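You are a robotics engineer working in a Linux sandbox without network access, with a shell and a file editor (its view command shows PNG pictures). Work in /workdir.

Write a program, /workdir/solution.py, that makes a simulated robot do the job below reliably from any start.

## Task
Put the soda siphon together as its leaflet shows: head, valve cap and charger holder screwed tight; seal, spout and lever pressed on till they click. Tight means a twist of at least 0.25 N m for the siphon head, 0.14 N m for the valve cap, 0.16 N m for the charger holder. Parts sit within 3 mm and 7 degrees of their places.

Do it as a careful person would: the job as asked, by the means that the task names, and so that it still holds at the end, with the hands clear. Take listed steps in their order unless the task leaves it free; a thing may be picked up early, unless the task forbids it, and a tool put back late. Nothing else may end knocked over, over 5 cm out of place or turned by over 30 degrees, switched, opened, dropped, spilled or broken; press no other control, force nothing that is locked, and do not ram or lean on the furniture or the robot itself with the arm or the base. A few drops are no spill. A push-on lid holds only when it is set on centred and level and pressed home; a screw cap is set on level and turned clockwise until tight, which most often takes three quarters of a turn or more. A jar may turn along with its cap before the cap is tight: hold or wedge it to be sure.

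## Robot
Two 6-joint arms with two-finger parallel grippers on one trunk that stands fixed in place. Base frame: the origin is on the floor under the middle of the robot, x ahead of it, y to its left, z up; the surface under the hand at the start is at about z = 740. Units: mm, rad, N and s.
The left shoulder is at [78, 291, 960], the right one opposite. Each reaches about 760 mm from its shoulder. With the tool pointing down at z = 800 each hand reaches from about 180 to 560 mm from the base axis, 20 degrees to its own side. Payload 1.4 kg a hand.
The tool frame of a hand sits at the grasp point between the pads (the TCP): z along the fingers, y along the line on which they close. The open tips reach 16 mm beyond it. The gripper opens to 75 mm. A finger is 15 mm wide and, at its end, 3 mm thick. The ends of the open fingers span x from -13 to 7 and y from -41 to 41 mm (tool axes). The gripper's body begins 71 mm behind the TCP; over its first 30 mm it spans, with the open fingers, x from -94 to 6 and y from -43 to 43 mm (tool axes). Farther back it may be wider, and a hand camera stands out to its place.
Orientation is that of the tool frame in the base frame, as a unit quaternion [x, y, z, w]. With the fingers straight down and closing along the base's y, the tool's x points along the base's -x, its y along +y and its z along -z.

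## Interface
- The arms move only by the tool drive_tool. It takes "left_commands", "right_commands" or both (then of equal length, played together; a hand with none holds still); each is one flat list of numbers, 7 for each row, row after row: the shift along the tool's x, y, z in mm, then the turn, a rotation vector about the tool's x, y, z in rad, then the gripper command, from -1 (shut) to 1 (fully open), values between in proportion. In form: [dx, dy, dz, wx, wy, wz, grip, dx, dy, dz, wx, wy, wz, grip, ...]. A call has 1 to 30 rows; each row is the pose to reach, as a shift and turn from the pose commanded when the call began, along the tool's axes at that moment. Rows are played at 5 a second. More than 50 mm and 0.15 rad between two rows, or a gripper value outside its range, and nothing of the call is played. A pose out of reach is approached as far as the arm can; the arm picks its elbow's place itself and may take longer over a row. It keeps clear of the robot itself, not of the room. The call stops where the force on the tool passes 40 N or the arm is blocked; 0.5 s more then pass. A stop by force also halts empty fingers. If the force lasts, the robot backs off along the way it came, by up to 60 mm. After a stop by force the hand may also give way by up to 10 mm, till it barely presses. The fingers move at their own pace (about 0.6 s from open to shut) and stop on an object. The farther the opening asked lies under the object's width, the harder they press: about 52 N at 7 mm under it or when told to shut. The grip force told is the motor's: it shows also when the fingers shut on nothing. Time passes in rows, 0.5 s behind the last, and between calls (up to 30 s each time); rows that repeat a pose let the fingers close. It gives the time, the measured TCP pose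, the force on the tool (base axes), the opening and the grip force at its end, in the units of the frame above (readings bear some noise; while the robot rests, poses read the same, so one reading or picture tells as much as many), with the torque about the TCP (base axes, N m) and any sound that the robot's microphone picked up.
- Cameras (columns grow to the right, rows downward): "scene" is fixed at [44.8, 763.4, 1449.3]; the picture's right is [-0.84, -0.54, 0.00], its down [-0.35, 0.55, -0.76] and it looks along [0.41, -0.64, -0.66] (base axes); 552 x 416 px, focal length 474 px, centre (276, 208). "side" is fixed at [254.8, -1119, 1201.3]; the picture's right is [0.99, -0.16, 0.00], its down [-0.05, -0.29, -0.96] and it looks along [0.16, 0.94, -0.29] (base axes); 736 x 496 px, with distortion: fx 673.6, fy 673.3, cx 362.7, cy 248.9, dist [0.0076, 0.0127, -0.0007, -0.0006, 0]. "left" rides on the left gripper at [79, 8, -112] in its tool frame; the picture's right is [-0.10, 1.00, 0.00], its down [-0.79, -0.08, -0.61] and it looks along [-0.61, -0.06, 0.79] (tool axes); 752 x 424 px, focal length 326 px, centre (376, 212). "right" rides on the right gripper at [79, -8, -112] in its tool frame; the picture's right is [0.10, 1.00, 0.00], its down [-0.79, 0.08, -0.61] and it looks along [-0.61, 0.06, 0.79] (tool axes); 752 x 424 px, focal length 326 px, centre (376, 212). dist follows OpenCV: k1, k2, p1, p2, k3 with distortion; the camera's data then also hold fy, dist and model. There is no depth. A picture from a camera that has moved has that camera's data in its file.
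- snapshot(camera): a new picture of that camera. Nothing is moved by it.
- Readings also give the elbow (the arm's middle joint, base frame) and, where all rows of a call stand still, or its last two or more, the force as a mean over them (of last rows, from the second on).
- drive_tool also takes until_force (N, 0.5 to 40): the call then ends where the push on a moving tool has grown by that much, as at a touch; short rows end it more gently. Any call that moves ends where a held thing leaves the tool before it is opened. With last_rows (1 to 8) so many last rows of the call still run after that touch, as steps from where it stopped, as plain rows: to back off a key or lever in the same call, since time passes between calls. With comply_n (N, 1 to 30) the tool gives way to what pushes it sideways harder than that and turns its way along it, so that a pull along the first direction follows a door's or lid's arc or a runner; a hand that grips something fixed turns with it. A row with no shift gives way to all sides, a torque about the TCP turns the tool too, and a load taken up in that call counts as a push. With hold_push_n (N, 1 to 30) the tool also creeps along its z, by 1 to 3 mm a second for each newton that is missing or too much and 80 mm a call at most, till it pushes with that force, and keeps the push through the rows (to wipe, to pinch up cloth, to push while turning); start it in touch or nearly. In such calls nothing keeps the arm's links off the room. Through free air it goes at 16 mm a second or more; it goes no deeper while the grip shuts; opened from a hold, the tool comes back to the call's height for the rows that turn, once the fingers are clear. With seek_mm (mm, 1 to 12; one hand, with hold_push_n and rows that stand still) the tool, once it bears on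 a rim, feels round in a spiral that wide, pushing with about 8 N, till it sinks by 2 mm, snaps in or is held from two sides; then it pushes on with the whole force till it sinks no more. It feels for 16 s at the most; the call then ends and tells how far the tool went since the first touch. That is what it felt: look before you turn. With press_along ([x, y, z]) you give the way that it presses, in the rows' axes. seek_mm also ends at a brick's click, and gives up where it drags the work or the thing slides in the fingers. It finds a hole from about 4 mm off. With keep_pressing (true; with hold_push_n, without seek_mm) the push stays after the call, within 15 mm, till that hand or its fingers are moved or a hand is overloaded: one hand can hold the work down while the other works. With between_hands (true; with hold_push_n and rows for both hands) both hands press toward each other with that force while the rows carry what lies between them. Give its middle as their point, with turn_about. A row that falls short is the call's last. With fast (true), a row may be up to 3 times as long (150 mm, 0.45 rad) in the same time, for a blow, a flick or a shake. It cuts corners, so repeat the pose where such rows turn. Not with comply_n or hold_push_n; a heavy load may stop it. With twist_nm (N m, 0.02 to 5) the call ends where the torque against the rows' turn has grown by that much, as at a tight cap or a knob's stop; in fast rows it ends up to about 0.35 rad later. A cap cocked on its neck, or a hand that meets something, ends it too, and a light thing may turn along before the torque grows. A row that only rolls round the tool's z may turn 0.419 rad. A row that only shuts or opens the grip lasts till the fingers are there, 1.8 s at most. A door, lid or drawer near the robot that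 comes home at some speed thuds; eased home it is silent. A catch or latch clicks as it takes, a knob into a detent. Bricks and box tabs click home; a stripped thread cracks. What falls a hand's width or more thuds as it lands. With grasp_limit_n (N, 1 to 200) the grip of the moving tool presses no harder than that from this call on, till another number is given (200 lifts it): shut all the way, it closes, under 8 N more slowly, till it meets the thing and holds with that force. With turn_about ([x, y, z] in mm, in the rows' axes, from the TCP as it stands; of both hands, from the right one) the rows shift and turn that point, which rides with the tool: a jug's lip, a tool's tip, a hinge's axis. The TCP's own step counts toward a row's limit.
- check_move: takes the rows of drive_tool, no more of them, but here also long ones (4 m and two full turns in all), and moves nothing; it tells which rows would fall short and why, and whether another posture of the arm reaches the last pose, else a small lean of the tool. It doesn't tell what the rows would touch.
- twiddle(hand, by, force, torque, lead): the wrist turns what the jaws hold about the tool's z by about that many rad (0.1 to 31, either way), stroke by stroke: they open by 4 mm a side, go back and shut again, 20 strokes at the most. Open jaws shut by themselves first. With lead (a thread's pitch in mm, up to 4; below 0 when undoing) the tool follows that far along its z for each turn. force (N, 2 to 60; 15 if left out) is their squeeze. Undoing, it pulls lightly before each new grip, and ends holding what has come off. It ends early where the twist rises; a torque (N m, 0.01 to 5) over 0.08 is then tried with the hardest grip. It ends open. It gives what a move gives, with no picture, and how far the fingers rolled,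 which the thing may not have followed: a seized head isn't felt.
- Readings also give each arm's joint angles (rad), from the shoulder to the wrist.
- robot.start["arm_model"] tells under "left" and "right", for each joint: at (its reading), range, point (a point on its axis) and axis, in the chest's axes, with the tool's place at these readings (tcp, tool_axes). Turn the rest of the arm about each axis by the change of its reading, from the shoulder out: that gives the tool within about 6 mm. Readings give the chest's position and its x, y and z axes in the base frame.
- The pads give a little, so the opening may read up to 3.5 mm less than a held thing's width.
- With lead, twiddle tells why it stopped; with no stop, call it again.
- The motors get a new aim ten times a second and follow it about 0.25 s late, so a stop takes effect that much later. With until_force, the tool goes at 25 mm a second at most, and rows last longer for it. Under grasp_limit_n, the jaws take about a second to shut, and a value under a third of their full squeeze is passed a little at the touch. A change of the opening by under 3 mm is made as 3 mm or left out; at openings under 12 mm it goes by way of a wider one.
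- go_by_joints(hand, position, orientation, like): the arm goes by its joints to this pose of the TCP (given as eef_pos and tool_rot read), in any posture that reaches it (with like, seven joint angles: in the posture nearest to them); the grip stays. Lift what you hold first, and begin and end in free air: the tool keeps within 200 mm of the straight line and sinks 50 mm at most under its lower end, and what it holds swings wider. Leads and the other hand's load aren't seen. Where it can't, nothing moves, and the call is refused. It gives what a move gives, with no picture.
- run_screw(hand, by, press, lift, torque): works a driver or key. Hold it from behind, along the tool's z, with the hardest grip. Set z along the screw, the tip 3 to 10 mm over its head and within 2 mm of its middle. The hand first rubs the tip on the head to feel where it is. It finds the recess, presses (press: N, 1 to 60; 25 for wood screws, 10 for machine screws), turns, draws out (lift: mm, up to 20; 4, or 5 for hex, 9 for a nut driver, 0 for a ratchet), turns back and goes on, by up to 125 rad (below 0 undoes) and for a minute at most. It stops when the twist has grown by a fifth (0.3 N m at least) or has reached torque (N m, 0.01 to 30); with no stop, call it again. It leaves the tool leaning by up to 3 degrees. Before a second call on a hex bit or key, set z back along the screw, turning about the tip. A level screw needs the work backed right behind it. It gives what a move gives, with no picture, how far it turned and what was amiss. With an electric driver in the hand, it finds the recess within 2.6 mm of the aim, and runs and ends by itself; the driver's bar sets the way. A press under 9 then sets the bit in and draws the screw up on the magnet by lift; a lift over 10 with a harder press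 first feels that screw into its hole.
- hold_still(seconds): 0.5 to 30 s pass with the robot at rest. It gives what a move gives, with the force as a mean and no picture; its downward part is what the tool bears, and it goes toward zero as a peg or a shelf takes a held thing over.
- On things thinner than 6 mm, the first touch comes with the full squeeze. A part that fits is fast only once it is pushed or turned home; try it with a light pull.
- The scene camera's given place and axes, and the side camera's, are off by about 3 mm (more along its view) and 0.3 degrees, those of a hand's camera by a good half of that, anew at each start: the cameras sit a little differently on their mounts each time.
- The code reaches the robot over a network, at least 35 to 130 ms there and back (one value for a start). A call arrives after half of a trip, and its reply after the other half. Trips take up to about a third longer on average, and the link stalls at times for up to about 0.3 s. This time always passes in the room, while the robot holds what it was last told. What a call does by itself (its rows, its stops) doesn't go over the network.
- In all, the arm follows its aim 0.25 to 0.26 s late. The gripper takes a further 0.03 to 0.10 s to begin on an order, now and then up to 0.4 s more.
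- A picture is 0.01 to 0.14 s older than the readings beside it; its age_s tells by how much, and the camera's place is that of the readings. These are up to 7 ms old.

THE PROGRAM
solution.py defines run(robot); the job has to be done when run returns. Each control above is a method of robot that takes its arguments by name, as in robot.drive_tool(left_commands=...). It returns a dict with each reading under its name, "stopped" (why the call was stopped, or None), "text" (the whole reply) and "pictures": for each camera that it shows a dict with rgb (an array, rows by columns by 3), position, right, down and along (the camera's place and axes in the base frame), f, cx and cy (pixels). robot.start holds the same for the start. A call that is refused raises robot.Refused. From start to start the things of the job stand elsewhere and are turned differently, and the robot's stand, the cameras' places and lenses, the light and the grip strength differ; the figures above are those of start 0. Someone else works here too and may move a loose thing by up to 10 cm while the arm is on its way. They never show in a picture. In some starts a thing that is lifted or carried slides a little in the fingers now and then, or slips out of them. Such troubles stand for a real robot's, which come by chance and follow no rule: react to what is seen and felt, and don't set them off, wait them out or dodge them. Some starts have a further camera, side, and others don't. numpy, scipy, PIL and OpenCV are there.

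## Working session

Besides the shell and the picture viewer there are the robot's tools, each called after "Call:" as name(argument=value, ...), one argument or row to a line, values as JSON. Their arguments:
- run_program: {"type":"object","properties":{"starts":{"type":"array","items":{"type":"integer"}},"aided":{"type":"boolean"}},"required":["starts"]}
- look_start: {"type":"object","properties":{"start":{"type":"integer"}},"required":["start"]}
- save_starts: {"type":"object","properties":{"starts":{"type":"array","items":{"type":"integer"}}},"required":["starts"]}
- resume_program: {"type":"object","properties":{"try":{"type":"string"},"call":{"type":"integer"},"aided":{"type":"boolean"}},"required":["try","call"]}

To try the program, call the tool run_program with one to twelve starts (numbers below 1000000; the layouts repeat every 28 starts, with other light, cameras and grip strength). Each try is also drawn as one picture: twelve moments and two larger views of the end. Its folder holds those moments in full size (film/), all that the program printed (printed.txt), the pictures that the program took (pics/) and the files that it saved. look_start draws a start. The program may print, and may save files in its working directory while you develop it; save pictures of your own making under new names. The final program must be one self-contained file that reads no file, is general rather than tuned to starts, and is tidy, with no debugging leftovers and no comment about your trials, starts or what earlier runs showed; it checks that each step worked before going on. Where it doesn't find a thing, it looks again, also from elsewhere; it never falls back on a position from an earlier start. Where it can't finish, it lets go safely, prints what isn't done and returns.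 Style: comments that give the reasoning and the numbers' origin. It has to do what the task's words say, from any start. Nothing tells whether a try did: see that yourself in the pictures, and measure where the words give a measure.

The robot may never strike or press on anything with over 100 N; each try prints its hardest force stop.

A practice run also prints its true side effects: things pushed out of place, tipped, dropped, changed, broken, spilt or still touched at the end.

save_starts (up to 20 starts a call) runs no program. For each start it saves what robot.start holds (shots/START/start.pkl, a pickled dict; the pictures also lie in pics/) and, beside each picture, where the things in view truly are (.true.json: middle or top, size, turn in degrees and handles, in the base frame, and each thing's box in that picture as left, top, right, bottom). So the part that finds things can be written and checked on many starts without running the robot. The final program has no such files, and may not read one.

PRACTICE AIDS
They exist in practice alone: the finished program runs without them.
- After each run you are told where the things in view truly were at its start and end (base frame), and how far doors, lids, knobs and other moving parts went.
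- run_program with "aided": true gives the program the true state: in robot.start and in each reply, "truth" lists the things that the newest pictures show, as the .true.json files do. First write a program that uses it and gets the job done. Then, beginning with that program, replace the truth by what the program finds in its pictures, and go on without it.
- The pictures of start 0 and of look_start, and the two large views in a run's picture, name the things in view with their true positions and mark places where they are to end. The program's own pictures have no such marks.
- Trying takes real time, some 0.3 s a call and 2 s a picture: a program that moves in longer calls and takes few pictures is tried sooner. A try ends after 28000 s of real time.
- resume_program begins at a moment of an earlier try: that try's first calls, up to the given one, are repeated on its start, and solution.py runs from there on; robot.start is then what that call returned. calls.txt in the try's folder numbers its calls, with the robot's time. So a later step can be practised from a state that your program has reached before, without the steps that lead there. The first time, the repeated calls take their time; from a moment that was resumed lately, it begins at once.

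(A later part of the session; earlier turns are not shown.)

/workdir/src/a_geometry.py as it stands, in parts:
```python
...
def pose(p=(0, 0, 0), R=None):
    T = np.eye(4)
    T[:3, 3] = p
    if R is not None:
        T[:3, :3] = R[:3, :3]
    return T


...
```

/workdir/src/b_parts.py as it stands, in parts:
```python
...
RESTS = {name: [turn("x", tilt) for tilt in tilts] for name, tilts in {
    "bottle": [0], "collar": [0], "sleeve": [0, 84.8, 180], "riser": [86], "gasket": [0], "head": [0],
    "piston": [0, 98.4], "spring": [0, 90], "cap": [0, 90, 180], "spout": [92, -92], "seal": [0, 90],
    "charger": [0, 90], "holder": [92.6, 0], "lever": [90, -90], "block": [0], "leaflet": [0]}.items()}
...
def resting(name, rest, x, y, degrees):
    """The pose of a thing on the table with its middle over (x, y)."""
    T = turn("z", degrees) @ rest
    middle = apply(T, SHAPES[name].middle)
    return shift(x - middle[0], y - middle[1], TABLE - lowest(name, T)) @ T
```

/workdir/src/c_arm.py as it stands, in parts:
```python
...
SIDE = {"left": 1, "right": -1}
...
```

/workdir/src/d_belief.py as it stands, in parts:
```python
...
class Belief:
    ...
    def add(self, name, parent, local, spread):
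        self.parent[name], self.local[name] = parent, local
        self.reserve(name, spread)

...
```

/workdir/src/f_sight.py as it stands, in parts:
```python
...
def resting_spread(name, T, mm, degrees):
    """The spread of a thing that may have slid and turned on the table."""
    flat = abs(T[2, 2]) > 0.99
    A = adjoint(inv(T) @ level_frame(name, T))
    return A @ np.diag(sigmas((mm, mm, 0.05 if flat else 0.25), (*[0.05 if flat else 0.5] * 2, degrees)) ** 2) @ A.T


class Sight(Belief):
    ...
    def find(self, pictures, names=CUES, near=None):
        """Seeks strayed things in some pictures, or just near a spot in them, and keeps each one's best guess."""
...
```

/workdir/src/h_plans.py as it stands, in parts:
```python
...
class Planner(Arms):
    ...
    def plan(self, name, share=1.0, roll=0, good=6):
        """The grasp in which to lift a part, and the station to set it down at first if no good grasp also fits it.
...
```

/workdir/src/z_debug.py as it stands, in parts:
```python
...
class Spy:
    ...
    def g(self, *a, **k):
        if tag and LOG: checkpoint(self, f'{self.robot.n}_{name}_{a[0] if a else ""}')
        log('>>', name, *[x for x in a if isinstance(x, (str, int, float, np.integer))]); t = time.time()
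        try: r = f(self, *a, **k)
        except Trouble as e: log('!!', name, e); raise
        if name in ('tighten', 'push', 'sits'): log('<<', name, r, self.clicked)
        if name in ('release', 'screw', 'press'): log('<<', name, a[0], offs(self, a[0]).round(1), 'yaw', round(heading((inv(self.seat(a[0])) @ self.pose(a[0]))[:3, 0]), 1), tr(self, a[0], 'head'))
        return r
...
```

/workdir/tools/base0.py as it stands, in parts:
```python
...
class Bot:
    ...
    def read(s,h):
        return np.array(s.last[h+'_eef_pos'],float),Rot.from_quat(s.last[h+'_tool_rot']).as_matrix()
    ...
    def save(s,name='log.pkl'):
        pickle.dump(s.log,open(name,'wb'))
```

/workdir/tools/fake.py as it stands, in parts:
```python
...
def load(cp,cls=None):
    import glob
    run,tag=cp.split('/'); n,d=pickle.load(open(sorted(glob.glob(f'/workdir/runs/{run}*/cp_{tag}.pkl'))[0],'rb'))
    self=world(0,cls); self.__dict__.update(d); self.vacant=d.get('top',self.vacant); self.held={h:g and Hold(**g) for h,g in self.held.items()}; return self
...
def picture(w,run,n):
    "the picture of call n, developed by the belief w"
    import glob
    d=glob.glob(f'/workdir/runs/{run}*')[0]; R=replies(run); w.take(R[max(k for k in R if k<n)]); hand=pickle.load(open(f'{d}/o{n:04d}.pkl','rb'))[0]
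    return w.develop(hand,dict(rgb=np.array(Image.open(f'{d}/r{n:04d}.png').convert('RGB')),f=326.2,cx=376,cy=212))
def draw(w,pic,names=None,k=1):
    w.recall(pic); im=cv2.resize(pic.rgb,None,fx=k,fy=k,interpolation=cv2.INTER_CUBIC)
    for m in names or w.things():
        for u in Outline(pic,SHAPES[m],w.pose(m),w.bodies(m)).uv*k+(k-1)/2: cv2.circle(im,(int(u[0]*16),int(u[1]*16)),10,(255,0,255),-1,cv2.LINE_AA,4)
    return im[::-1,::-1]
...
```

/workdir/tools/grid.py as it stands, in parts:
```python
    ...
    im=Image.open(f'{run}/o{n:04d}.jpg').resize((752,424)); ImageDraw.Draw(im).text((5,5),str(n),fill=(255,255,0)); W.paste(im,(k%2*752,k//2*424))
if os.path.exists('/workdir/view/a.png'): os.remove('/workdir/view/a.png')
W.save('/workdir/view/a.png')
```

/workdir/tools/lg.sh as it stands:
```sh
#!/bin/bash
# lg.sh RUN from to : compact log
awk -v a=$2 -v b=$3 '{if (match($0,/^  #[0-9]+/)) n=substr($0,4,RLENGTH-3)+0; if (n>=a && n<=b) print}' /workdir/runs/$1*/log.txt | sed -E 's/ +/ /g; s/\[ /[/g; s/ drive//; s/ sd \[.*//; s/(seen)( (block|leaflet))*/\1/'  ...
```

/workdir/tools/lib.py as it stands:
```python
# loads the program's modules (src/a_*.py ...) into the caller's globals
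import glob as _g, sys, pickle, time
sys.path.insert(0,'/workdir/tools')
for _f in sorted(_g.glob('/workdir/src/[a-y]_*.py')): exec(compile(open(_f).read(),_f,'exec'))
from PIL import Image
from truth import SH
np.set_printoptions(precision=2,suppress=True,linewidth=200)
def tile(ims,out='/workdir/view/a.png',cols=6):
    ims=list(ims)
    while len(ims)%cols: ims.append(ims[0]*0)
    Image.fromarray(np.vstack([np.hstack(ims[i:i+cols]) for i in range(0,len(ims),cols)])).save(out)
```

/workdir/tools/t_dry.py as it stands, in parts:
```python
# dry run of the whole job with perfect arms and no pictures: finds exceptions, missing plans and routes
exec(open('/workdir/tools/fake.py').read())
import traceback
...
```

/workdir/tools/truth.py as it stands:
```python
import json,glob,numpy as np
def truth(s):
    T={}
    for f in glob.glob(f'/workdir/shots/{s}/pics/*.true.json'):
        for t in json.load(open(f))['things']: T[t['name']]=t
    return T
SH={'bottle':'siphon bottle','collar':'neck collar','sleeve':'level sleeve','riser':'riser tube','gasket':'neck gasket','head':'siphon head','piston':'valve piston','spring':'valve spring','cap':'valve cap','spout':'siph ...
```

```bash
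cd /workdir && cat src/j_fasten.py src/k_job.py
```

```text
# ---------------------------------------------------------------------------
# Screwing and pressing
# ---------------------------------------------------------------------------

# Where each screwed part is gripped, and the twist (N m) that the task asks for.
THREADS = {"head": (Hold(shift(z=53), 22.4), 0.25), "cap": (Hold(shift(z=11), 32), 0.14),
           "holder": (Hold(shift(z=62), 29.6), 0.16)}
FREE = 1040  # degrees for which each thread runs freely; it then gets stiff, and stops after three turns
# Where each part that clicks is pressed. Spout and lever are gripped, since they lock at whatever bearing they have
# when they click. The seal ends flush with its ring, so the fingertips, 10 mm apart, just bear on it.
CLICKS = {"spout": Hold(shift(z=13), 15.4, False), "seal": Hold(shift(z=9.7), 10), "lever": Hold(shift(z=39), 15.8, False)}


def from_above(middle, degrees, lean, depth):
    """Tool poses that lean about the pads' line, with the fingertips so deep beyond a point."""
    return pose(middle) @ np.array([turn("z", a) for a in degrees]) @ turn("y", -lean) @ DOWN @ shift(-1, 0, depth - 16)


class Fastener(Fitter):
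    def downward(self, hand, force, share=0.7):
        """A push from the fingertips that ends so near the middle of the bottle's foot that it can't tip it."""
        way = self.pose("bottle")[:3, 3] - apply(self.pose(hand), (0, 0, 12))
        return force * unit(way * (share, share, 1))

    def stroke(self, name, degrees=None):
        """The cost, hand, first tool pose on the seat, and sweep of the best stroke that turns a screwed part.

        With degrees, it is the whole siphon that is to turn so far, with this part for a handle.
        """
        hold, options = THREADS[name][0], []
        middle = apply(self.seat(name) @ shift(z=self.height(name) if name in self.seated else 0), hold.frame[:3, 3])
        axis = self.pose("bottle")[:3, 3] if degrees else middle
        sweeps = np.arange(0, min(degrees or 150, 150) + 10, 10)
        turns = pose(axis) @ np.array([turn("z", -a) for a in sweeps]) @ pose(-axis)
        for hand, room in self.rooms(name).items():
            for lean in (10, 15, 20, 25, 35):
                firsts = from_above(middle, range(0, 360, 10), lean, 8)
                poses = turns[:, None] @ firsts
                postures = self.posture(hand, np.array([poses, shift(z=-10) @ poses, poses @ shift(z=-20)]))
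                free = leeway(postures).min(axis=0) > 0.08
                clear = [within and room.clearance(T, q, hold.width + 2 * PLAY) > 3
                         for T, q, within in zip(firsts, postures[0, 0], free[0])]
                free &= [np.roll(clear, 0 if degrees else k) for k in range(len(sweeps))]
                sweep = 10 * free.cumprod(axis=0).sum(axis=0) - 10
                if sweep.max() >= min(40, sweeps[-1]):
                    first = np.flatnonzero(sweep == sweep.max())
                    options.append(((sweeps[-1] - sweep.max()) / 30 + lean / 15, hand,
                                    inv(self.seat(name)) @ firsts[first[len(first) // 2]], sweep.max()))
        return min(options, key=lambda option: option[0], default=(np.inf, None, None, 0))

    def reach(self, name, hand, T, opening):
        """Takes a hand to 20 mm short of a pose on the siphon."""
        if hand is None:
            raise Trouble(f"no hand can get at the {name}")
        self.park(OTHER[hand])
        self.travel(hand, (self.seat if name in SPINS else self.pose)(name) @ T @ shift(z=-20), opening)

    def turn_siphon(self, degrees):
        """Turns the siphon clockwise on the table by its topmost screwed part, which can't come loose that way."""
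        name = [name for name in THREADS if name in self.done][-1]
        width = THREADS[name][0].width
        while degrees > 7:
            _, hand, T, sweep = self.stroke(name, degrees)
            self.reach(name, hand, T, width + 2 * PLAY)
            self.close_in(name, hand, inv(self.pose(name)) @ self.seat(name) @ T, width + 2 * PLAY, (20,))
            self.squeeze(name, hand, width, 200)
            before = self.pose("head")
            turned = self.spin(hand, self.pose("bottle")[:3, 3], min(sweep, degrees))
            self.local["bottle"] = self.local["bottle"] @ turn("z", -turned)
            self.fingers(hand, width + 2 * PLAY)
            self.withdraw(hand, 25)
            self.loosen("bottle", sigmas((3, 3, 0), (0, 0, 5)))
            seen = self.look([hand], name, "head")
            if not (seen.get(name) or seen.get("head")):
                raise self.miss("bottle")
            degrees -= max((-heading((inv(before) @ self.pose("head"))[:3, 0]) + 20) % 360 - 20, 5)

    def screw(self, name):
        """Screws a part down: in long strokes while it runs freely, then in small steps up to its stop.

        A long stroke against the stop could turn the siphon along unfelt, and drag it over. The joints' friction
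        mostly puts 0.1 N m into the reading, at times 0.25. So the part is tight at 0.33 N m over its due, or,
        if the pads slip or the siphon turns along, once three grips have come to 0.15 N m over it.
        """
        (hold, torque), seat = THREADS[name], SEATS[name]
        _, hand, T, sweep = self.stroke(name)
        self.reach(name, hand, T, hold.width + 2 * PLAY)
        first = (self.seat(name) @ T)[:3, :3]
        for grips in range(FREE // sweep + 12):
            middle = apply(self.pose(name), hold.frame[:3, 3])
            grasp = inv(self.pose(name)) @ pose(middle, first) @ shift(-1, 0, 8 - 16)
            self.close_in(name, hand, grasp, hold.width + 2 * PLAY, (0,) if grips else (20, 0))
            self.squeeze(name, hand, hold.width, 200)
            middle, free, turned, most = apply(self.pose(name), hold.frame[:3, 3]), FREE - self.wound, 0, 0
            if free > 10:
                self.bear(hand, self.downward(hand, 12))
                turned = self.spin(hand, middle, min(sweep, free), twist_nm=0.15)
            if free <= 10 or self.last["stopped"]:
                more, most = self.tighten(hand, middle, torque + 0.33, min(sweep + 15 - turned, 46))
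                self.loosen("bottle", sigmas((1, 1, 0), (0, 0, more / 6)), pose(middle))
                turned += more
            self.bear(hand, np.zeros(3))
            self.fingers(hand, hold.width + 2 * PLAY)
            self.wound += turned
            sunk = min(seat.loose * turned / 1080, self.height(name))
            self.local[name] = self.local[name] @ shift(z=-sunk) @ turn("z", -turned)
            self.loosen(name, sigmas((0, 0, 0.3), (0, 0, 5)))
            self.unsettle(name, 2)
            self.firm += most > torque + 0.15
            if tight := most > torque + 0.33 or self.firm >= 3:
                self.withdraw(hand, 25)
            if most and name == "head":  # the pads may slip round its tower by 25 degrees before they bite
                self.find_swing(name, [self.snap(hand)])
            self.look([hand], name, "head")
            if tight and self.height(name) < seat.loose / 2:
                return
            if tight:
                raise Trouble(f"the {name} jams before it is home")
            self.spin(hand, middle, -turned)
        if self.height(name) > seat.loose / 2:
            self.seated.discard(name)
        raise Trouble(f"the {name} doesn't get tight")

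    def tighten(self, hand, middle, torque, degrees):
        """Twists in small steps up to a torque, unless the siphon drags the hand aside. Tells the turn and the torque.

        Pressed flat on the table, the bottle stands 0.025 N m for each newton, and gives way before a thread would.
        """
        self.bear(hand, self.downward(hand, 22, 1))
        held, turned, most = apply(inv(self.pose(hand)), middle), 0, 0
        for _ in range(int(degrees / 2)):
            turned += self.spin(hand, middle, 2)
            most = max(most, self.last[hand + "_ft_torque"][2])
            if most > torque or self.last["stopped"] or math.dist(apply(self.pose(hand), held)[:2], middle[:2]) > 4:
                break
        return turned + self.spin(hand, middle, -2), most

    def pressing(self, name):
        """The cost, hand and tool pose on the seat that suit pressing a part home."""
        hold, options = CLICKS[name], []
        middle = apply(self.seat(name), hold.frame[:3, 3])
        degrees = np.arange(0, 360, 15 if hold.round else 180) + heading(self.seat(name)[:3, 0])
        poses = np.concatenate([from_above(middle, degrees, lean, 0) for lean in range(-15, 36, 5)])
        poses = poses @ (shift(x=-0.3) if hold.round else shift(z=7))
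        line = unit((self.pose("bottle")[:3, 3] - middle) * (0.7, 0.7, 1))
        # A part that has swung on its pin is gripped as it stands, and turned back.
        swung = self.pose(name) @ inv(self.seat(name)) if name in self.seated and not hold.round else pose()
        above, met = shift(z=4) @ poses, shift(z=4) @ swung @ poses
        ways = np.array([above, met, met @ shift(z=-20), above @ shift(z=-20), shift(z=-15) @ poses])
        for hand, room in self.rooms(name).items():
            postures = self.posture(hand, ways)
            # The wrist is soft, so it had best lie on the line of the push.
            wrists = poses[:, :3] @ np.r_[-WRIST_TO_TCP, 1] - middle
            costs = strain(postures, 0.1).max(axis=0) + np.linalg.norm(np.cross(wrists, line), axis=1) / 25
            opening = hold.width + (0 if hold.round else 2 * PLAY)
            cost, index = cheapest(costs + self.whim(len(costs)), lambda k: crowding(min(
                room.clearance(T, q, opening) for T, q in zip(ways[:3, k], postures[:3, k]))), 20)
            if index is not None:
                options.append((cost, hand, inv(self.seat(name)) @ poses[index]))
        return min(options, key=lambda option: option[0], default=(np.inf, None, None))

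    def press(self, name):
        hold, (_, hand, T) = CLICKS[name], self.pressing(name)
        opening = hold.width + (0 if hold.round else 2 * PLAY)
        self.reach(name, hand, T, opening)
        self.watch(hand, apply(self.pose(name), hold.frame[:3, 3]), 25)
        self.unsettle(name, 2)
        self.look([hand, OTHER[hand]], name, "head")
        if hold.round:
            above = shift(z=self.height(name) + 3)
            self.close_in(name, hand, inv(self.pose(name)) @ self.seat(name) @ above @ T, opening, (4,))
            self.step(hand, -3 * UP, 1)
        else:
            self.close_in(name, hand, T, opening, (8,))
            self.squeeze(name, hand, hold.width, 200)
            self.straighten(name, hand)
        self.push(hand)
        self.fingers(hand, opening)
        self.withdraw(hand, 25)
        if self.clicked:
            self.local[name] = self.local[name] @ shift(z=-self.height(name))
        self.loosen(name, sigmas((0.2, 0.2, 1.5), 2))
        self.unsettle(name, 2)
        if not self.clicked:
            self.check(name, [hand, OTHER[hand]])
            raise Trouble(f"the {name} doesn't click")
        self.look([hand, OTHER[hand]], name, "head")

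    def straighten(self, name, hand):
        """Sets a gripped part upright on its pin and turns it to its bearing."""
        for turns in range(5):
            self.loosen(name, sigmas(0.2, (2, 2, 1)))
            self.unsettle(name, 0.5)
            seen = self.look([hand, OTHER[hand]], name, "head").get(name)
            off = gap(self.pose(name), self.seat(name)) * (0, 0, 0, 1, 1, 1)
            if seen and np.abs(off / sigmas(1, (3, 3, 1.5))).max() < 1 + turns / 4:
                return
            straight = nudge(self.pose(name), off)
            self.slide(hand, straight @ inv(self.pose(name)) @ self.pose(hand), 4)
            self.local[name] = inv(self.pose("head")) @ straight
        raise Trouble(f"the {name} doesn't come to point the right way")

    def push(self, hand):
        """Pushes ever harder till something clicks, staying under the robot's force stop at 40 N."""
        start, way = apply(self.pose(hand), (0, 0, 16)), self.downward(hand, 1)
        for force in range(6, 60, 3):
            reply = self.bear(hand, force * way)
            slid = np.linalg.norm((apply(self.pose(hand), (0, 0, 16)) - start)[:2]) > 12
            if self.clicked or slid or reply["stopped"] or np.linalg.norm(reply[hand + "_ft_force"]) > 37:
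                break
        self.bear(hand, np.zeros(3))


# ---------------------------------------------------------------------------
# The job
# ---------------------------------------------------------------------------

TRIES = 10  # for each step


class Job(Fastener):
    def effort(self, name):
        """The cost of what is still to do with a part, as the siphon now stands."""
        cost = self.stroke(name)[0] if name in THREADS else self.pressing(name)[0] if name in CLICKS else 0
        if name in self.seated:
            return cost
        rooms, kinds = self.rooms(name), families(name)
        here, seat = OnTable(self, rooms, name, self.pose(name), kinds), OnSeat(self, rooms, name, self.seat(name), kinds)
        # A grasp that can't be had where the part lies can be had after setting it down elsewhere,
        # and what can't be fastened as it stands may yet be after another turn.
        return seat.least(np.minimum(here.rough, np.minimum.reduceat(here.bias(), here.starts[:-1]) + 4)) + min(cost, 12)

    def orient(self, name):
        """Turns the siphon so that a seat off its axis lies well for the hands."""
        if not SEATS[name].T[:2, 3].any():
            return
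        turns = np.arange(0, 360, 30)

        def turned(index, reckon):
            with self.supposing("bottle", self.pose("bottle") @ turn("z", -turns[index])):
                return reckon(name)

        costs = (turns > 0) * 2 + turns / 180 + [turned(index, self.effort) for index in range(len(turns))]
        _, index = cheapest(costs, lambda index: 0 if name in self.seated or turned(index, self.plan)[0] else 50, 6)
        if index:
            self.turn_siphon(turns[index])

    def mount(self, name):
        self.need("bottle", name)
        if self.parent[name] == SEATS[name].parent and name not in self.seated:
            if not self.sits(name, []) and name in self.strayed:
                raise Trouble(f"the {name} isn't on its seat")
        if self.parent[name] in SIDE and self.setbacks % 3 == 2:
            self.set_down(name)  # a new grasp may do better
        if name not in self.seated:
            if self.parent[name] not in SIDE:
                self.orient(name)
                self.fetch(name)
            self.carry(name)
            self.insert(name)
            self.release(name)
        if name in THREADS or (name in CLICKS and not self.clicked):
            if self.effort(name) > 8:
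                self.orient(name)
            (self.screw if name in THREADS else self.press)(name)
        self.done.append(name)

    def back_off(self):
        """Ends any push, and takes the hands out of the work."""
        for hand in SIDE:
            if self.force[hand].any():
                self.bear(hand, np.zeros(3))
        # An empty hand that is in the clear goes first, as it may be in the other's way.
        clearances = {hand: Room(self, hand, OTHER[hand]).clearance_at(self.q[hand]) for hand in SIDE}
        for hand in sorted(SIDE, key=lambda hand: (bool(self.load(hand)), -clearances[hand])):
            name = self.load(hand)
            if name:
                self.fingers(hand, 0)
                if not self.grips(hand, self.held[hand].width):
                    self.lose(name)
                    name = None
            if self.over_seat(name):
                lift = max(SEATS[name].entry + HOVER - self.height(name), 0) * UP
                try:
                    self.slide(hand, pose(lift) @ self.pose(hand), 6)
                except NoWay:  # at a joint's limit, the robot leans the tool as it must
                    self.step(hand, lift)
            elif not name and clearances[hand] < 15:
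                self.fingers(hand, self.opening[hand] + PLAY)
                self.withdraw(hand, BACK)
            elif not name:
                self.park(hand)

    def recover(self):
        """Finds again what has strayed. Setbacks that go on may come from the siphon having been moved."""
        if self.setbacks % 3 == 0 and "bottle" in self.parent.values():
            self.strayed.add("bottle")
        sought = set()
        while name := next((name for name in self.things() if name in self.strayed - sought), None):
            sought.add(name)
            with contextlib.suppress(Lost):  # it may not be needed yet, and show again later
                self.seek(name)

    def attempt(self, step, *args):
        """Does a step, starting over from where things stand after each setback."""
        for self.setbacks in range(TRIES):
            try:
                if self.setbacks:
                    self.back_off()
                    if step != self.finish:
                        self.recover()
                return step(*args)
            except (Trouble, self.robot.Refused) as trouble:
                print(f"Setback: {trouble}.")
        raise Trouble("too many setbacks")

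    def finish(self):
        """Leaves both hands empty and clear of everything."""
        self.back_off()
        for hand in SIDE:
            if name := self.load(hand):
                self.set_down(name)
        for hand in SIDE:
            self.park(hand)

    def work(self):
        self.attempt(self.begin)
        self.attempt(self.move_bottle)
        for name in SEATS:
            self.clicked = False
            self.attempt(self.mount, name)


def run(robot):
    job = Job(robot)
    try:
        job.work()
        print("The siphon is put together.", *[f"The {name} was put in, but not seen in place." for name in job.presumed])
    except Trouble:
        print("Not done:", ", ".join(name for name in SEATS if name not in job.done))
    try:
        job.attempt(job.finish)
    except Trouble:
        print("Not done: taking the hands clear.")
```

```bash
cd /workdir && cat src/f_sight.py
```

```text
# ---------------------------------------------------------------------------
# Finding things on the table and following them
# ---------------------------------------------------------------------------

# The colour that leads to each thing (None: any small patch of edges). Things are sought in this order,
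# the unmistakable ones first, so that they are accounted for when the plain ones are sought.
CUES = {"head": GREEN, "collar": BLUE, "gasket": RED, "block": WOOD, "riser": YELLOW, "holder": GREEN,
        "bottle": None, "seal": ORANGE, "cap": BLACK, "lever": BLACK, "piston": BRASS, "sleeve": None,
        "charger": SLATE, "spout": None, "spring": None}
PLAIN = {"bottle", "sleeve", "charger", "spout", "spring"}
CELL = 10
PLACES = np.mgrid[150:801:CELL, -600:601:CELL].transpose(1, 2, 0)  # a grid over the table


def depth_within(mask):
    """How far each of the places lies inside a patch of them."""
    return CELL * (cv2.distanceTransform(np.uint8(mask), cv2.DIST_L2, 5) - 0.5)


def level_frame(name, T):
    """The base's axes at a thing's middle."""
    return pose(apply(T, SHAPES[name].middle))


def resting_spread(name, T, mm, degrees):
    """The spread of a thing that may have slid and turned on the table."""
    flat = abs(T[2, 2]) > 0.99
    A = adjoint(inv(T) @ level_frame(name, T))
    return A @ np.diag(sigmas((mm, mm, 0.05 if flat else 0.25), (*[0.05 if flat else 0.5] * 2, degrees)) ** 2) @ A.T


class Sight(Belief):
    def __init__(self):
        super().__init__()
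        self.opening = dict.fromkeys(SIDE, OPEN)
        self.whites = {hand: [] for hand in SIDE}
        self.strayed = set(CUES)  # things that haven't been found yet, or weren't where they should be
        self.support = {}  # how well the pictures bore out each find
        # For each of the places: how far it is from the table's edge, and whether nothing unknown lies on it.
        self.inland, self.vacant = np.full(PLACES.shape[:2], 99, np.float32), None

    def placed(self):
        return [name for name in self.things() if self.root(name) not in self.strayed and name not in self.strayed]

    def bodies(self, *but):
        return ([(SHAPES[name], self.pose(name)) for name in self.placed() if name not in but]
                + [body for hand in SIDE if hand not in but for body in gripper(hand, self.pose(hand), self.opening[hand])])

    def state(self):
        return {hand: (self.read[hand], self.q[hand], self.opening[hand]) for hand in SIDE}

    def restore(self, state):
        for hand, (T, q, self.opening[hand]) in state.items():
            self.note(hand, T, q)

    def develop(self, hand, data):
        """A picture with the state of the arms it was taken in."""
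        picture = Picture(data, self.pose(hand + " eye"))
        picture.hand, picture.state = hand, self.state()
        uv = np.mgrid[4:picture.size[0]:12, 4:picture.size[1]:12].reshape(2, -1).T
        # The table is the bright, nearly grey surface within reach.
        rgb, far = picture.smooth[uv[:, 1], uv[:, 0]], np.linalg.norm(picture.on_plane(uv, TABLE)[:, :2], axis=1)
        grey = rgb[(far < 720) & (rgb.min(axis=1) > 0.7 * rgb.max(axis=1)) & (rgb.max(axis=1) > 100)]
        if len(grey) > 150 or not self.whites[hand]:
            self.whites[hand].append(np.median(grey if len(grey) else rgb, axis=0))
        picture.balance(np.median(self.whites[hand], axis=0))
        return picture

    def recall(self, picture):
        """Goes back to the moment of a picture; gives the name of its camera."""
        self.restore(picture.state)
        picture.T = self.pose(picture.hand + " eye")
        return picture.hand + " eye"

    def see_fingers(self, picture):
        """Learns how the camera sits on its hand."""
        for side in (-1, 1):
            eye, hand = self.recall(picture), picture.hand
            T = self.pose(hand) @ shift(y=side * self.opening[hand] / 2)
            H = self.relative(hand, eye, T)
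            fit = Fit(picture, FINGERTIPS[side], T, H @ self.P @ H.T, [])
            if fit.edges > 0.6:
                self.learn(H, fit.information / 4, fit.pull / 4)

    def unsettle(self, name, share=1.0):
        """Admits that a thing may have moved a little: slid or swung between the pads, or slid on the table."""
        root = self.root(name)
        if root in SIDE:
            self.loosen(name, share * sigmas((1, 0.15, 1), (0.8, 2, 0.8)), self.pose(root) @ shift(z=10))
        else:
            self.loosen(root, share * sigmas((1, 1, 0), (0, 0, 1)), level_frame(root, self.pose(root)))

    def match(self, picture, name, slack=0.0):
        """Fits a thing to a picture, with so many mm more doubt than is known of."""
        T, H = self.pose(name), self.relative(name, self.recall(picture))
        A = adjoint(pose(SHAPES[name].middle))
        spread = H @ self.P @ H.T + A @ np.diag(sigmas(slack, slack / 3) ** 2) @ A.T
        fit = Fit(picture, SHAPES[name], T, spread, self.bodies(name))
        fit.visible = fit.outline.shown > 0.25 or len(fit.outline) >= 30
        # In the hand's shadow a colour may be lost, and the edges alone have to convince.
        # The spout mirrors the table along its outline, so half of its edges may not show.
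        coloured = fit.colour > 0.2 or not fit.tinted or name in PLAIN
        enough = 0.4 if name == "spout" else 0.5 if coloured else 0.68
        fit.good = fit.edges > enough and fit.visible and fit.off @ fit.off < 30
        return fit, H

    def see(self, picture, wanted, others=True):
        """Learns from the things in a picture. Tells of each in view whether it was where it should be.

        Plain things are easily mistaken, so they count only if they are wanted; those get a wider search too.
        """
        seen = {}
        for name in [name for name in CUES if name in self.placed() and (name in wanted or (others and name not in PLAIN))]:
            fit, H = self.match(picture, name)
            if name in wanted and fit.edges < 0.75 and fit.visible:
                wide, _ = self.match(picture, name, 4.0)
                if wide.good and wide.edges > fit.edges + 0.1:
                    self.loosen(picture.hand, sigmas(3, 0.5))
                    self.unsettle(name, 3)
                    fit, H = self.match(picture, name)
            if fit.good and (name in wanted or self.parent[name] or fit.outline.shown > 0.5):
                self.learn(H, fit.information, fit.pull)
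                seen[name] = True
            elif fit.outline.shown > 0.6 and len(fit.outline) >= 16:
                seen[name] = False
        return seen

    def unexplained(self, picture, mask, name, margin=0):
        """A mask at half size, less what lies out of reach, on other things or within a margin of them."""
        v, u = np.nonzero(mask[::2, ::2])
        x, y, _ = picture.on_plane(2 * np.c_[u, v], TABLE + 10).T
        # A tall thing at the end of the arms' reach hides the table some way beyond.
        u, v = (a[(x > 130) & (np.hypot(x - 60, np.abs(y) - 300) < 830) & (np.abs(y) < 720)] for a in (u, v))
        free = np.isinf(cast(self.bodies(name), picture.eye, picture.rays(2 * np.c_[u, v]))[0])
        masks = np.zeros((2, *mask[::2, ::2].shape), np.uint8)
        masks[free.astype(int), v, u] = 1
        return masks[1] & ~cv2.dilate(masks[0], np.ones((2 * margin + 1,) * 2))

    def patches(self, picture, name):
        """The places of patches of a thing's colour and size on bare table, each with how far off it may be."""
        shape, cue, leads = SHAPES[name], CUES[name], []
        if name == "bottle":  # it mirrors the room, but is large enough to be tried everywhere
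            places = PLACES[8::5, ::5].reshape(-1, 2)
            return [(at, 15) for at in places[picture.inside(picture.project(np.insert(places, 2, TABLE + 90, axis=1)))]]
        mask = self.unexplained(picture, picture.colours[cue] if cue else picture.steep, name)
        _, _, boxes, middles = cv2.connectedComponentsWithStats(cv2.dilate(mask, np.ones((2, 2), np.uint8)))
        for (left, top, width, height, area), uv in zip(boxes[1:], 2 * middles[1:] - 1):
            around = picture.bare[max(2 * top - 8, 0):2 * (top + height) + 6, max(2 * left - 8, 0):2 * (left + width) + 6]
            rim = np.r_[around[0], around[-1], around[:, 0], around[:, -1]].mean()
            at = picture.on_plane(uv[None], TABLE + min(shape.middle[2], 15))[0]
            across = 2 * math.hypot(width, height) * np.linalg.norm(at - picture.eye) / picture.focus
            if area >= 7 and rim > 0.3 and 0.6 * shape.radius < across < 4.5 * shape.radius + 10:
                leads.append((at[:2], 0.35 * shape.radius + 2))
        return leads

    def on_table(self, points, margin):
        return sample(self.inland, ((points[None, :, :2] - PLACES[0, 0]) / CELL)[..., ::-1])[0] > margin

    def clutter(self, picture, name):
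        """Like patches, but the 15 places on the table that have the most edges which nothing accounts for."""
        sharp = picture.steep & (cv2.morphologyEx(picture.smooth[..., 1], cv2.MORPH_GRADIENT, np.ones((3, 3))) > 12)
        v, u = np.nonzero(self.unexplained(picture, sharp, name, 3))
        size = np.clip(SHAPES[name].radius, 15, 40)
        points = picture.on_plane(2 * np.c_[np.r_[u, 0], np.r_[v, 0]], TABLE + 5)
        cells, counts = np.unique(np.round(points[self.on_table(points, 15), :2] / size), axis=0, return_counts=True)
        return [(size * at, 0.45 * size) for at in cells[np.argsort(-counts)[:min(np.sum(counts > 4), 15)]]]

    def guesses(self, picture, name, leads):
        """The poses of a thing that one picture suggests."""
        self.recall(picture)
        shape, others = SHAPES[name], self.bodies(name)
        starts = [(9, self.pose(name), 5)] if self.parent.get(name, name) is None else []  # it may not have moved
        for (at, doubt), rest in itertools.product(leads(picture, name), RESTS[name]):
            tried = []
            for degrees in bearings(rest, 10 if shape.radius > 60 else 20, name in ROUND):
                T = resting(name, rest, *at, degrees)
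                outline = Outline(picture, shape, T, others if shape.radius > 90 else [])
                if len(outline) >= 8 and outline.shown > 0.4:
                    reach = int(2 * doubt * picture.focus / np.linalg.norm(T[:3, 3] - picture.eye))
                    tried.append((sum(agreement(picture, outline, outline.uv, min(reach, 70))).max(), T, doubt))
            starts += sorted(tried, key=lambda entry: -entry[0])[:2 if rest is RESTS[name][0] else 1]
        fits = [Fit(picture, shape, T, resting_spread(name, T, doubt, 7), others)
                for score, T, doubt in sorted(starts, key=lambda entry: -entry[0])[:20] if score > 0.2]
        fits = [fit for fit in fits if fit.outline.shown > 0.4]
        return [fit.T for fit in sorted(fits, key=lambda fit: -self.evidence(name, fit))[:2] if self.evidence(name, fit) > 0]

    def evidence(self, name, fit):
        """How much a fit speaks for (above zero) or against a thing being there.

        A true fit finds 65 to 95 % of its edges, one on print or on another thing 50 to 65 %. It also has its
        colour and bare table beside it, though less surely: black and metal shine, and things stand close.
        """
        if len(fit.outline) < 8:
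            return 0.0
        crowded = 0 if name == "bottle" else max(0.55 - fit.apart(), 0)
        tint = np.interp(fit.colour, (0, 0.25, 0.45, 1), (-0.4, -0.1, 0, 0.2)) if fit.tinted else 0
        return max(fit.edges - 0.55 - crowded / 2 + tint, -0.25) * fit.outline.shown

    def find(self, pictures, names=CUES, near=None):
        """Seeks strayed things in some pictures, or just near a spot in them, and keeps each one's best guess."""
        now = self.state()
        for name in [name for name in names if name in self.strayed and name not in self.parent.values()]:
            self.support[name], found, first = self.likeliest(name, pictures, near)
            if found is not None:
                self.add(name, None, found, resting_spread(name, found, 12, 4))
                self.strayed.remove(name)
                for picture in sorted(pictures, key=lambda picture: picture is not first):
                    self.see(picture, [name], False)
        self.restore(now)

    def likeliest(self, name, pictures, near):
        """The evidence for the best guess at a thing's pose, that guess or None, and the picture it came from."""
        best, found, first = 0.1, None, None
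        taken = cKDTree(np.vstack([apply(T, shape.skin) for shape, T in self.bodies()]))
        for leads, source in itertools.product((self.patches, self.clutter), pictures):
            if best > (1 if leads == self.patches else 0.4):
                break
            for T in self.guesses(source, name, leads):
                middle = apply(T, SHAPES[name].middle)
                if ((found is not None and np.abs(gap(T, found) / sigmas(3, 5)).max() < 1)
                        or (near is not None and math.dist(near[:2], middle[:2]) > 140)
                        or taken.query(middle)[0] < 8 or not self.on_table(middle[None], 0)):
                    continue
                spread, total = resting_spread(name, T, 3, 3) + self.spread(self.recall(source), None, T), 0
                for picture in pictures:
                    doubt = spread + self.spread(self.recall(picture), None, T)
                    total += self.evidence(name, Fit(picture, SHAPES[name], T, doubt, self.bodies()))
                total *= 1 if usual(name, T) else 0.75
                if total > best:
                    best, found, first = total, T, source
        return best, found, first

    def find_siphon(self, pictures):
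        """Finds the bottle with the parts on it up to 10 cm from its last place, turned any way: roughly, then closely."""
        now, last, found = self.state(), self.pose("bottle"), []
        parts = [name for name in self.things() if self.root(name) == "bottle"]
        siphon = Assembly([(SHAPES[name], inv(last) @ self.pose(name)) for name in parts])
        for T in [last, *(pose(aside) @ last for aside in 75 * spins(60)[:, :3, 0])]:
            for step, doubt in ((45, 25), (15, 6)):
                fits = np.array([[Fit(picture, siphon, start, self.spread(self.recall(picture), None, start)
                                      + resting_spread("bottle", start, doubt, 6), self.bodies()) for picture in pictures]
                                 for start in T @ spins(step if "head" in parts else 360)])
                scores = np.array([[fit.edges * fit.colour * fit.outline.shown for fit in row] for row in fits])
                best = scores.sum(axis=1).argmax()
                T = fits[best, scores[best].argmax()].T
                T = resting("bottle", pose(), *T[:2, 3], heading(T[:3, 0]))
            found.append((scores[best].max(), T))
            if found[-1][0] > 0.25:
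                break
        score, T = max(found, key=lambda entry: entry[0])
        if score > 0.15:
            self.add("bottle", None, T, resting_spread("bottle", T, 5, 4))
            self.strayed.remove("bottle")
            for picture in pictures:
                self.see(picture, {"bottle", "head"} & set(parts))
        self.restore(now)

    def find_swing(self, name, pictures):
        """Finds which way a part points that may have turned on its seat. A mere fit would be content with its hub."""
        start, swings, scores = self.local[name], np.arange(-48, 49, 6), []
        for degrees in swings:
            self.local[name] = start @ turn("z", degrees)
            fits = [self.match(picture, name)[0] for picture in pictures]
            # Seen from the side, all swings look much alike, and their scores differ by 15 edge points by chance.
            scores.append(sum((fit.edges - 0.55) * len(fit.outline) for fit in fits) - 15 * (degrees != 0) - abs(degrees) / 8)
        self.local[name] = start @ turn("z", swings[np.argmax(scores)])

    def find_spring(self, pictures):
        """Whether the spring shows in its tower, or on the tower's rim.

        Seen from above, the empty bore and the rim are black or brassy, with next to no blue in them. The coils
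        are grey, and fill 40 % or more of the bore.
        """
        shares = []
        for radii, height in (((3.5, 4.5, 5.3), 61.3), ((8, 9, 10), 62)):
            points, grey = apply(self.pose("head"), np.vstack([r * spins(10)[:, :3, 0] for r in radii]) + height * UP), []
            for picture in pictures:
                self.recall(picture)
                uv, rays = picture.project(points), unit(points - picture.eye)
                free = cast(self.bodies("spring"), picture.eye, rays)[0] > np.linalg.norm(points - picture.eye, axis=1) - 1.5
                red, _, blue = (sample(picture.smooth, uv[None])[0] / picture.white).T
                grey.extend(((blue > 0.08) & (blue > 0.45 * red))[free & picture.inside(uv) & (rays[:, 2] < -0.42)])
            shares.append(sum(grey) / max(len(grey), 30))
        self.add("spring", "head", shift(z=62), np.diag(sigmas(1, 1) ** 2))
        fit = max((self.match(picture, "spring", 3)[0] for picture in pictures), key=lambda fit: fit.edges * fit.good)
        on_rim = fit.good and fit.edges > 0.68 and not shares[0] > 0.25 > shares[1]
        self.local["spring"] = inv(self.pose("head")) @ fit.T if on_rim else shift(z=47.5)
        return bool(on_rim or shares[0] > 0.25)

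    def find_leaflet(self, pictures):
        """Stands the leaflet where the pictures agree best on the print that it bears."""
        now, inks, best = self.state(), [], -np.inf
        for picture in pictures:
            self.recall(picture)
            uv = np.mgrid[0:picture.size[1]:4, 0:picture.size[0]:4][::-1]
            depth, _ = cast(self.bodies("leaflet"), picture.eye, picture.rays(uv.reshape(2, -1).T))
            hidden = cv2.dilate(np.uint8(np.isfinite(depth)).reshape(uv.shape[1:]), np.ones((5, 5)))
            hidden[[0, -1]] = hidden[:, [0, -1]] = 1  # what lies outside a picture has no vote
            fine, broad = (cv2.GaussianBlur(picture.smooth[..., 1], (0, 0), blur)[::4, ::4] for blur in (3, 8))
            inks.append(np.clip(20 * (broad - fine) / (broad + 30), -1, 1) * (hidden == 0))
        self.restore(now)
        # Each slanting plane is tried as a long strip, in which the sheet is the best run of 28 columns.
        up, along = np.mgrid[0:1:20j, -720:721:15]
        for degrees, far in itertools.product(range(-60, 61, 2), range(450, 900, 8)):
            points = apply(turn("z", degrees), np.dstack([far + 134 * up, along, TABLE + 265 * up]))
            ink = np.array([sample(image, picture.project(points) / 4) for picture, image in zip(pictures, inks)])
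            pairs = (ink.sum(axis=0) ** 2 - (ink ** 2).sum(axis=0)) / np.maximum(np.count_nonzero(ink, axis=0), 1)
            votes = np.convolve(pairs.sum(axis=0), np.ones(28), "same") * (np.abs(points[0, :, 1]) < 500)
            if votes.max() > best:
                best, T = votes.max(), turn("z", degrees) @ shift(far, along[0, votes.argmax()] - 7, TABLE)
        self.add("leaflet", None, T, np.zeros((6, 6)))

    def find_table(self, pictures):
        """Takes the table for the hull of the largest pale patch. The floor is red, but for its thin joints."""
        now, votes = self.state(), np.zeros(PLACES.shape[:2])
        for picture in pictures:
            self.recall(picture)
            uv = picture.project(np.insert(PLACES, 2, TABLE, axis=2))
            free = np.isinf(cast(self.bodies(), picture.eye, picture.rays(uv.reshape(-1, 2)))[0]).reshape(votes.shape)
            votes += (free & picture.inside(uv)) * (sample(picture.pale.astype(np.float32), uv) - 0.5)
        self.restore(now)
        pale, other = (cv2.morphologyEx(np.uint8(mask), cv2.MORPH_OPEN, np.ones((3, 3))) for mask in (votes > 0, votes < 0))
        _, labels, sizes, _ = cv2.connectedComponentsWithStats(pale)
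        hull = cv2.convexHull(cv2.findNonZero(np.uint8(labels == 1 + sizes[1:, -1].argmax())))
        table = cv2.fillConvexPoly(np.zeros_like(pale), hull, 1)
        self.inland, self.vacant = depth_within(table), table > other
```

```bash
cd /workdir && sleep 150; cat /tmp/dryA.txt /tmp/dryB.txt
```

```text
051_start2976 bot l2.2/50 | low [24,20,20,20,21,27,42,51,38,29,29,28,25,23,25]>[ 390. -200.] | col l2.9/20 | col r2.2/0 | sle r2.5/20 | ris r3.7/60 | gas r3.0/10 | hea r2.7/20 | w1040+44 | w1084+-0 | pis r3.0/40 | spr r4.0/30 | cap r2.4/20 | w1040+44 | w1084+-0 | turn90 | spo r3.4/60 | sea r4.2/10 | cha r1.0/30 | hol l1.6/90 | w1040+30 | w1070+30 | w1101+-0 | turn240 | lev l5.8/90 cpu 95 robot 1745 calls 1163
048_start2943 bot l1.4/30 | low [25,20,20,26,45,51,51,51,32,20]>[340. 280.] | col l2.2/0 | sle l2.4/10 | ris l3.7/70 | gas l4.5/30 | hea l2.7/20 | w1040+44 | w1084+0 | pis l3.2/50 | spr l3.8/30 | cap l2.6/30 | w1040+44 | w1084+0 | turn60 | spo l4.6/50 | sea l5.2/30 | cha l0.9/20 | hol r4.6/130 | hol r1.5/90 | w1039+16 | w1055+16 | w1071+16 | w1087+-0 | lev r2.2/90 cpu 87 robot 1731 calls 1135
```

```bash
cd /workdir && sleep 45; cat /tmp/dryA.txt /tmp/dryB.txt; ls runs/051_start2979 | head -80 | tr '\n' ' '; tools/lg.sh 051_start2979 340 372 200
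```

```text
051_start2976 bot l2.2/50 | low [24,20,20,20,21,27,42,51,38,29,29,28,25,23,25]>[ 390. -200.] | col l2.9/20 | col r2.2/0 | sle r2.5/20 | ris r3.7/60 | gas r3.0/10 | hea r2.7/20 | w1040+44 | w1084+-0 | pis r3.0/40 | spr r4.0/30 | cap r2.4/20 | w1040+44 | w1084+-0 | turn90 | spo r3.4/60 | sea r4.2/10 | cha r1.0/30 | hol l1.6/90 | w1040+30 | w1070+30 | w1101+-0 | turn240 | lev l5.8/90 cpu 95 robot 1745 calls 1163
048_start2943 bot l1.4/30 | low [25,20,20,26,45,51,51,51,32,20]>[340. 280.] | col l2.2/0 | sle l2.4/10 | ris l3.7/70 | gas l4.5/30 | hea l2.7/20 | w1040+44 | w1084+0 | pis l3.2/50 | spr l3.8/30 | cap l2.6/30 | w1040+44 | w1084+0 | turn60 | spo l4.6/50 | sea l5.2/30 | cha l0.9/20 | hol r4.6/130 | hol r1.5/90 | w1039+16 | w1055+16 | w1071+16 | w1087+-0 | lev r2.2/90 cpu 87 robot 1731 calls 1135
Setback: there is no way to take the collar.
049_start2941 bot r1.7/40 | low [24,20,23,40,70,79,65,55,55,38,21,20,20]>[340. -50.] | DRAW | col l7.1/50 | sle r2.5/20 | ris r5.1/70 | gas r3.1/20 | hea r2.7/20 | w1040+44 | w1084+0 | pis r2.6/20 | spr r4.1/40 | cap r2.4/20 | w1040+44 | w1084+0 | turn150 | spo r3.7/70 | sea r4.7/10 | cha r1.2/40 | hol r2.5/110 | hol r1.6/80 | w1040+8 | w1048+8 | w1056+8 | w1065+8 | w1073+8 | w1081+-0 | turn150 | lev r4.4/90 cpu 123 robot 1745 calls 1184
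calls.pkl calls.txt cp_122_mount_sleeve.pkl cp_136_mount_sleeve.pkl cp_153_insert_sleeve.pkl cp_200_mount_riser.pkl cp_228_mount_riser.pkl cp_248_insert_riser.pkl cp_297_mount_gasket.pkl cp_316_insert_gasket.pkl cp_334_mount_head.pkl cp_385_mount_head.pkl cp_39_move_bottle_.pkl cp_412_mount_head.pkl cp_442_mount_head.pkl cp_478_mount_head.pkl cp_504_mount_head.pkl cp_536_mount_head.pkl cp_568_mount_head.pkl cp_595_mount_head.pkl cp_60_mount_collar.pkl cp_629_mount_head.pkl cp_85_insert_collar.pkl film film.png log.txt o0004.jpg o0004.pkl o0006.jpg o0006.pkl o0008.jpg o0008.pkl o0011.jpg o0011.pkl o0014.jpg o0014.pkl o0017.jpg o0017.pkl o0020.jpg o0020.pkl o0022.jpg o0022.pkl o0024.jpg o0024.pkl o0027.jpg o0027.pkl o0030.jpg o0030.pkl o0033.jpg o0033.pkl o0036.jpg o0036.pkl o0039.jpg o0039.pkl o0044.jpg o0044.pkl o0047.jpg o0047.pkl o0052.jpg o0052.pkl o0055.jpg o0055.pkl o0060.jpg o0060.pkl o0066.jpg o0066.pkl o0069.jpg o0069.pkl o0078.jpg o0078.pkl o0086.jpg o0086.pkl o0087.jpg o0087.pkl o0090.jpg o0090.pkl o0091.jpg o0091.pkl o0098.jpg o0098.pkl  #340 642.1 r n3 [0. 0. 0. 0. 0. 0. -0.03] -> [647.4, -167.6, 824.1] F [1.4, 0.3, 0.0] M [-0.02, 0.03, 0.01] w 36.7 0.0 
 #341 643.5 r n4 [-0.17 0.33 25.8 -0. 0. 0. -0.03] -> [666.5, -161.6, 808.7] F [-5.9, -1.3, 0.7] M [0.02, 0.02, 0.06] w 36.7 0.0 
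 #342 look r seen HEAD pis 
 #343 646.4 r n5 [0.74 1.67 18.31 -0. 0.01 0.01 -0.03] -> [678.2, -156.6, 795.5] F [-6.8, -1.9, 1.0] M [-0.06, -0.04, 0.02] w 36.7 0.2 
 #344 647.8 r n3 [0. 0. 0. 0. 0. 0. -1.] {'grasp_limit_n': 200} -> [679.1, -157.3, 795.5] F [-7.6, -1.2, 0.9] M [-0.01, -0.07, -0.03] w 21.8 58.4 
 #345 649.6 r n6 [-18.78 -1.26 -16.57 -0. -0. -0. -1. ] -> [675.3, -157.4, 812.1] F [0.0, -1.1, -3.7] M [-0.02, -0.01, 0.03] w 21.8 57.3 
 #346 651.1 r n5 [-7.04 -1.43 -2.52 0. 0. 0. -1. ] -> [679.6, -157.4, 825.5] F [-6.5, -1.4, 0.0] M [-0.02, -0.07, -0.03] w 21.8 57.7 
 #347 look r seen HEAD pis | head rel [232.48 -99.12 -141.91 1.15 0.21]
>> carry head
 #348 655.7 r n5 [-44.41 -2.49 -70.26 0. 0. 0. -1. ] -> [659.2, -164.1, 904.7] F [3.1, 2.1, -0.4] M [-0.05, 0.03, -0.02] w 0.0 44.5 ['heard: thud', 'stopped in row 5 (right hand): the held thing left 
!! carry the right arm was stopped
!! mount the right arm was stopped
>> back_off
 #349 656.9 r n3 [0. 0. 0. 0. 0. 0. -1.] -> [659.1, -164.2, 904.6] F [2.7, 1.2, 0.2] M [-0.01, 0.08, -0.04] w 0.0 44.5 
 #350 662.0 r n22 [193.03 -129.25 -391.84 0.41 0.62 0.72 -1. ] -> [308.4, -426.2, 1027.4] F [0.5, 0.9, -0.7] M [0.04, -0.03, 0.03] w 0.0 44.6 
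>> recover
>> seek head
>> inspect head
 #351 663.6 r n3 [0. 0. 0. 0. 0. 0. 1.] -> [307.6, -426.3, 1027.2] F [0.8, 0.3, 0.2] M [0.0, 0.01, -0.01] w 74.8 0.1 
 #352 666.9 r n13 [-138.9 156.19 79.93 0.25 -0.27 -0.82 1. ] -> [511.8, -354.9, 973.6] F [-6.8, -1.0, -1.7] M [0.09, 0.06, -0.04] w 74.8 0.1 
 #353 669.9 r n12 [-140.27 145.08 20.8 0.24 -0.23 -0.51 1. ] -> [608.3, -184.9, 923.0] F [-5.5, -3.2, 0.2] M [0.06, 0.04, -0.01] w 74.8 0.1 
 #354 look r seen SPOUT 
 #355 675.4 r n19 [-38.59 -10.77 -43.03 -0.17 -0.09 1.35 1. ] -> [608.3, -142.2, 962.1] F [5.6, 3.0, -0.7] M [0.0, -0.03, -0.01] w 74.8 0.1 
 #356 679.8 r n19 [-74.03 35.25 -58.85 -0.15 0.12 1.24 1. ] -> [624.3, -115.3, 1059.4] F [-2.1, -0.7, -1.4] M [0.0, -0.04, 0.0] w 74.8 0.0 
 #357 681.7 r n7 [10.83 -105.73 93.14 0. -0. 0. 1. ] -> [622.1, -114.9, 920.1] F [-0.1, 0.9, 1.9] M [-0.07, 0.02, 0.02] w 74.8 0.0 
 #358 look r seen SPOUT 
>> survey
 #359 705.5 r n12 [-228.8 -72.91 -132.21 0.43 0.01 -0.68 1. ] -> [482.4, -344.8, 967.5] F [6.8, -0.6, 1.3] M [-0.03, -0.07, -0.05] w 74.8 0.0 
 #360 708.3 r n11 [7.06 -167.41 -113.74 0.12 0.26 -0.45 1. ] -> [306.0, -427.2, 1027.4] F [-0.1, 0.0, -1.7] M [-0.01, 0.0, -0.03] w 74.8 0.0 
 #361 709.7 l n3 [0. 0. 0. 0. 0. 0. 1.] -> [301.8, 435.3, 1030.6] F [-0.8, 0.4, -1.2] M [0.02, -0.03, -0.01] w 75.0 0.0 
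 #362 712.3 l n10 [105.61 -167.02 -10.48 0.07 0.2 0.32 1. ] -> [287.5, 239.9, 1004.1] F [1.1, 0.1, 1.8] M [-0.02, -0.04, -0.02] w 75.0 0.0 
 #363 look l seen col gas blo 
 #364 715.1 l n8 [-120.32 -58.08 -21.63 0.03 -0.16 0.43 1. ] -> [415.4, 200.6, 1027.4] F [-5.3, 2.1, -3.2] M [0.0, -0.05, 0.03] w 75.0 0.1 
 #365 look l seen col gas blo sea cap lev pis 
 #366 718.0 l n8 [-72.46 2.48 -20.94 -0.12 -0.29 -0.34 1. ] -> [479.6, 183.6, 1058.6] F [2.6, -0.9, 2.2] M [-0.02, 0.05, -0.01] w 75.0 0.0 
 #367 look l seen blo pis 
 #368 722.6 l n17 [114.89 -109.93 8.74 -0.14 0.5 -0.95 1. ] -> [393.2, 69.7, 992.0] F [-3.0, 2.4, -1.4] M [0.05, -0.05, 0.0] w 75.0 0.0 
 #369 look l seen col pis 
 #370 728.0 l n20 [-134.11 73.11 -1.24 -0.09 -0.06 1.45 1. ] -> [397.5, 219.6, 986.1] F [-2.4, 0.2, -1.8] M [-0.03, -0.06, 0.06] w 75.0 0.1 
 #371 732.4 l n19 [3.35 120.09 1.14 -0.05 0.08 1.23 1. ] -> [443.3, 332.0, 991.7] F [2.5, -0.6, 1.0] M [-0.01, 0.01, 0.03] w 75.0 0.0 
 #372 look l seen blo pis 
```

```bash
cd /workdir && export OPENBLAS_NUM_THREADS=1 && cat /tmp/dryA.txt | tail -2; cat > /tmp/t_head.py <<'E'
exec(open('/workdir/tools/fake.py').read())
run='051_start2979'
w=load(run+'/334_mount_head'); w.force={h:np.zeros(3) for h in SIDE}
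pics=[picture(w,run,n) for n in (354,358)]
T=resting('head',RESTS['head'][0],690,-165,0); w.add('head',None,T,resting_spread('head',T,5,5)); w.strayed.add('head')
t=time.time(); w.find(pics,['head'],np.array([690,-165,770.])); print(time.time()-t,w.strayed,w.support['head'],w.pose('head'))
if 'head' in w.strayed:
    more=[picture(w,run,n) for n in (363,365,367,369,372)]
    import glob,re
    ns=[int(f[-8:-4]) for f in sorted(glob.glob(f'/workdir/runs/{run}/r03[6-8]*.png'))]; print(ns)
    more=[picture(w,run,n) for n in ns]
    t=time.time(); w.find(more,['head']); print(time.time()-t,w.strayed,w.support['head'],w.pose('head'))
Image.fromarray(np.vstack([draw(w,p,['head']) for p in pics])).save('/workdir/view/a.png')
for way in [(1,0),(.45,0),(.45,25),(.45,-25)]:
    t=time.time(); g,stop=w.plan('head',*way,6); print(way,g and (g.hand,g.cost,g.hold.width),stop and stop.T,time.time()-t)
E
python /tmp/t_head.py
```

```text
051_start2976 bot l2.2/50 | low [24,20,20,20,21,27,42,51,38,29,29,28,25,23,25]>[ 390. -200.] | col l2.9/20 | col r2.2/0 | sle r2.5/20 | ris r3.7/60 | gas r3.0/10 | hea r2.7/20 | w1040+44 | w1084+-0 | pis r3.0/40 | spr r4.0/30 | cap r2.4/20 | w1040+44 | w1084+-0 | turn90 | spo r3.4/60 | sea r4.2/10 | cha r1.0/30 | hol l1.6/90 | w1040+30 | w1070+30 | w1101+-0 | turn240 | lev l5.8/90 cpu 95 robot 1745 calls 1163
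105.01222896575928 {'head'} 0.1 [[   1.      0.      0.    681.8 ]
 [   0.      1.      0.   -174.46]
 [   0.      0.      1.    740.  ]
 [   0.      0.      0.      1.  ]]
[363, 365, 367, 369, 372, 375, 378, 380, 382, 384, 387]
329.53604197502136 {'head'} 0.1 [[   1.      0.      0.    681.8 ]
 [   0.      1.      0.   -174.46]
 [   0.      0.      1.    740.  ]
 [   0.      0.      0.      1.  ]]
(1, 0) ('right', np.float64(3.432620271620668), 22.4) None 0.7679178714752197
(0.45, 0) ('right', np.float64(3.432620271620668), 22.4) None 0.45715975761413574
(0.45, 25) ('right', np.float64(4.988654730775822), 22.4) None 0.39275312423706055
(0.45, -25) ('right', np.float64(5.050494523235821), 22.4) None 0.37624168395996094
```

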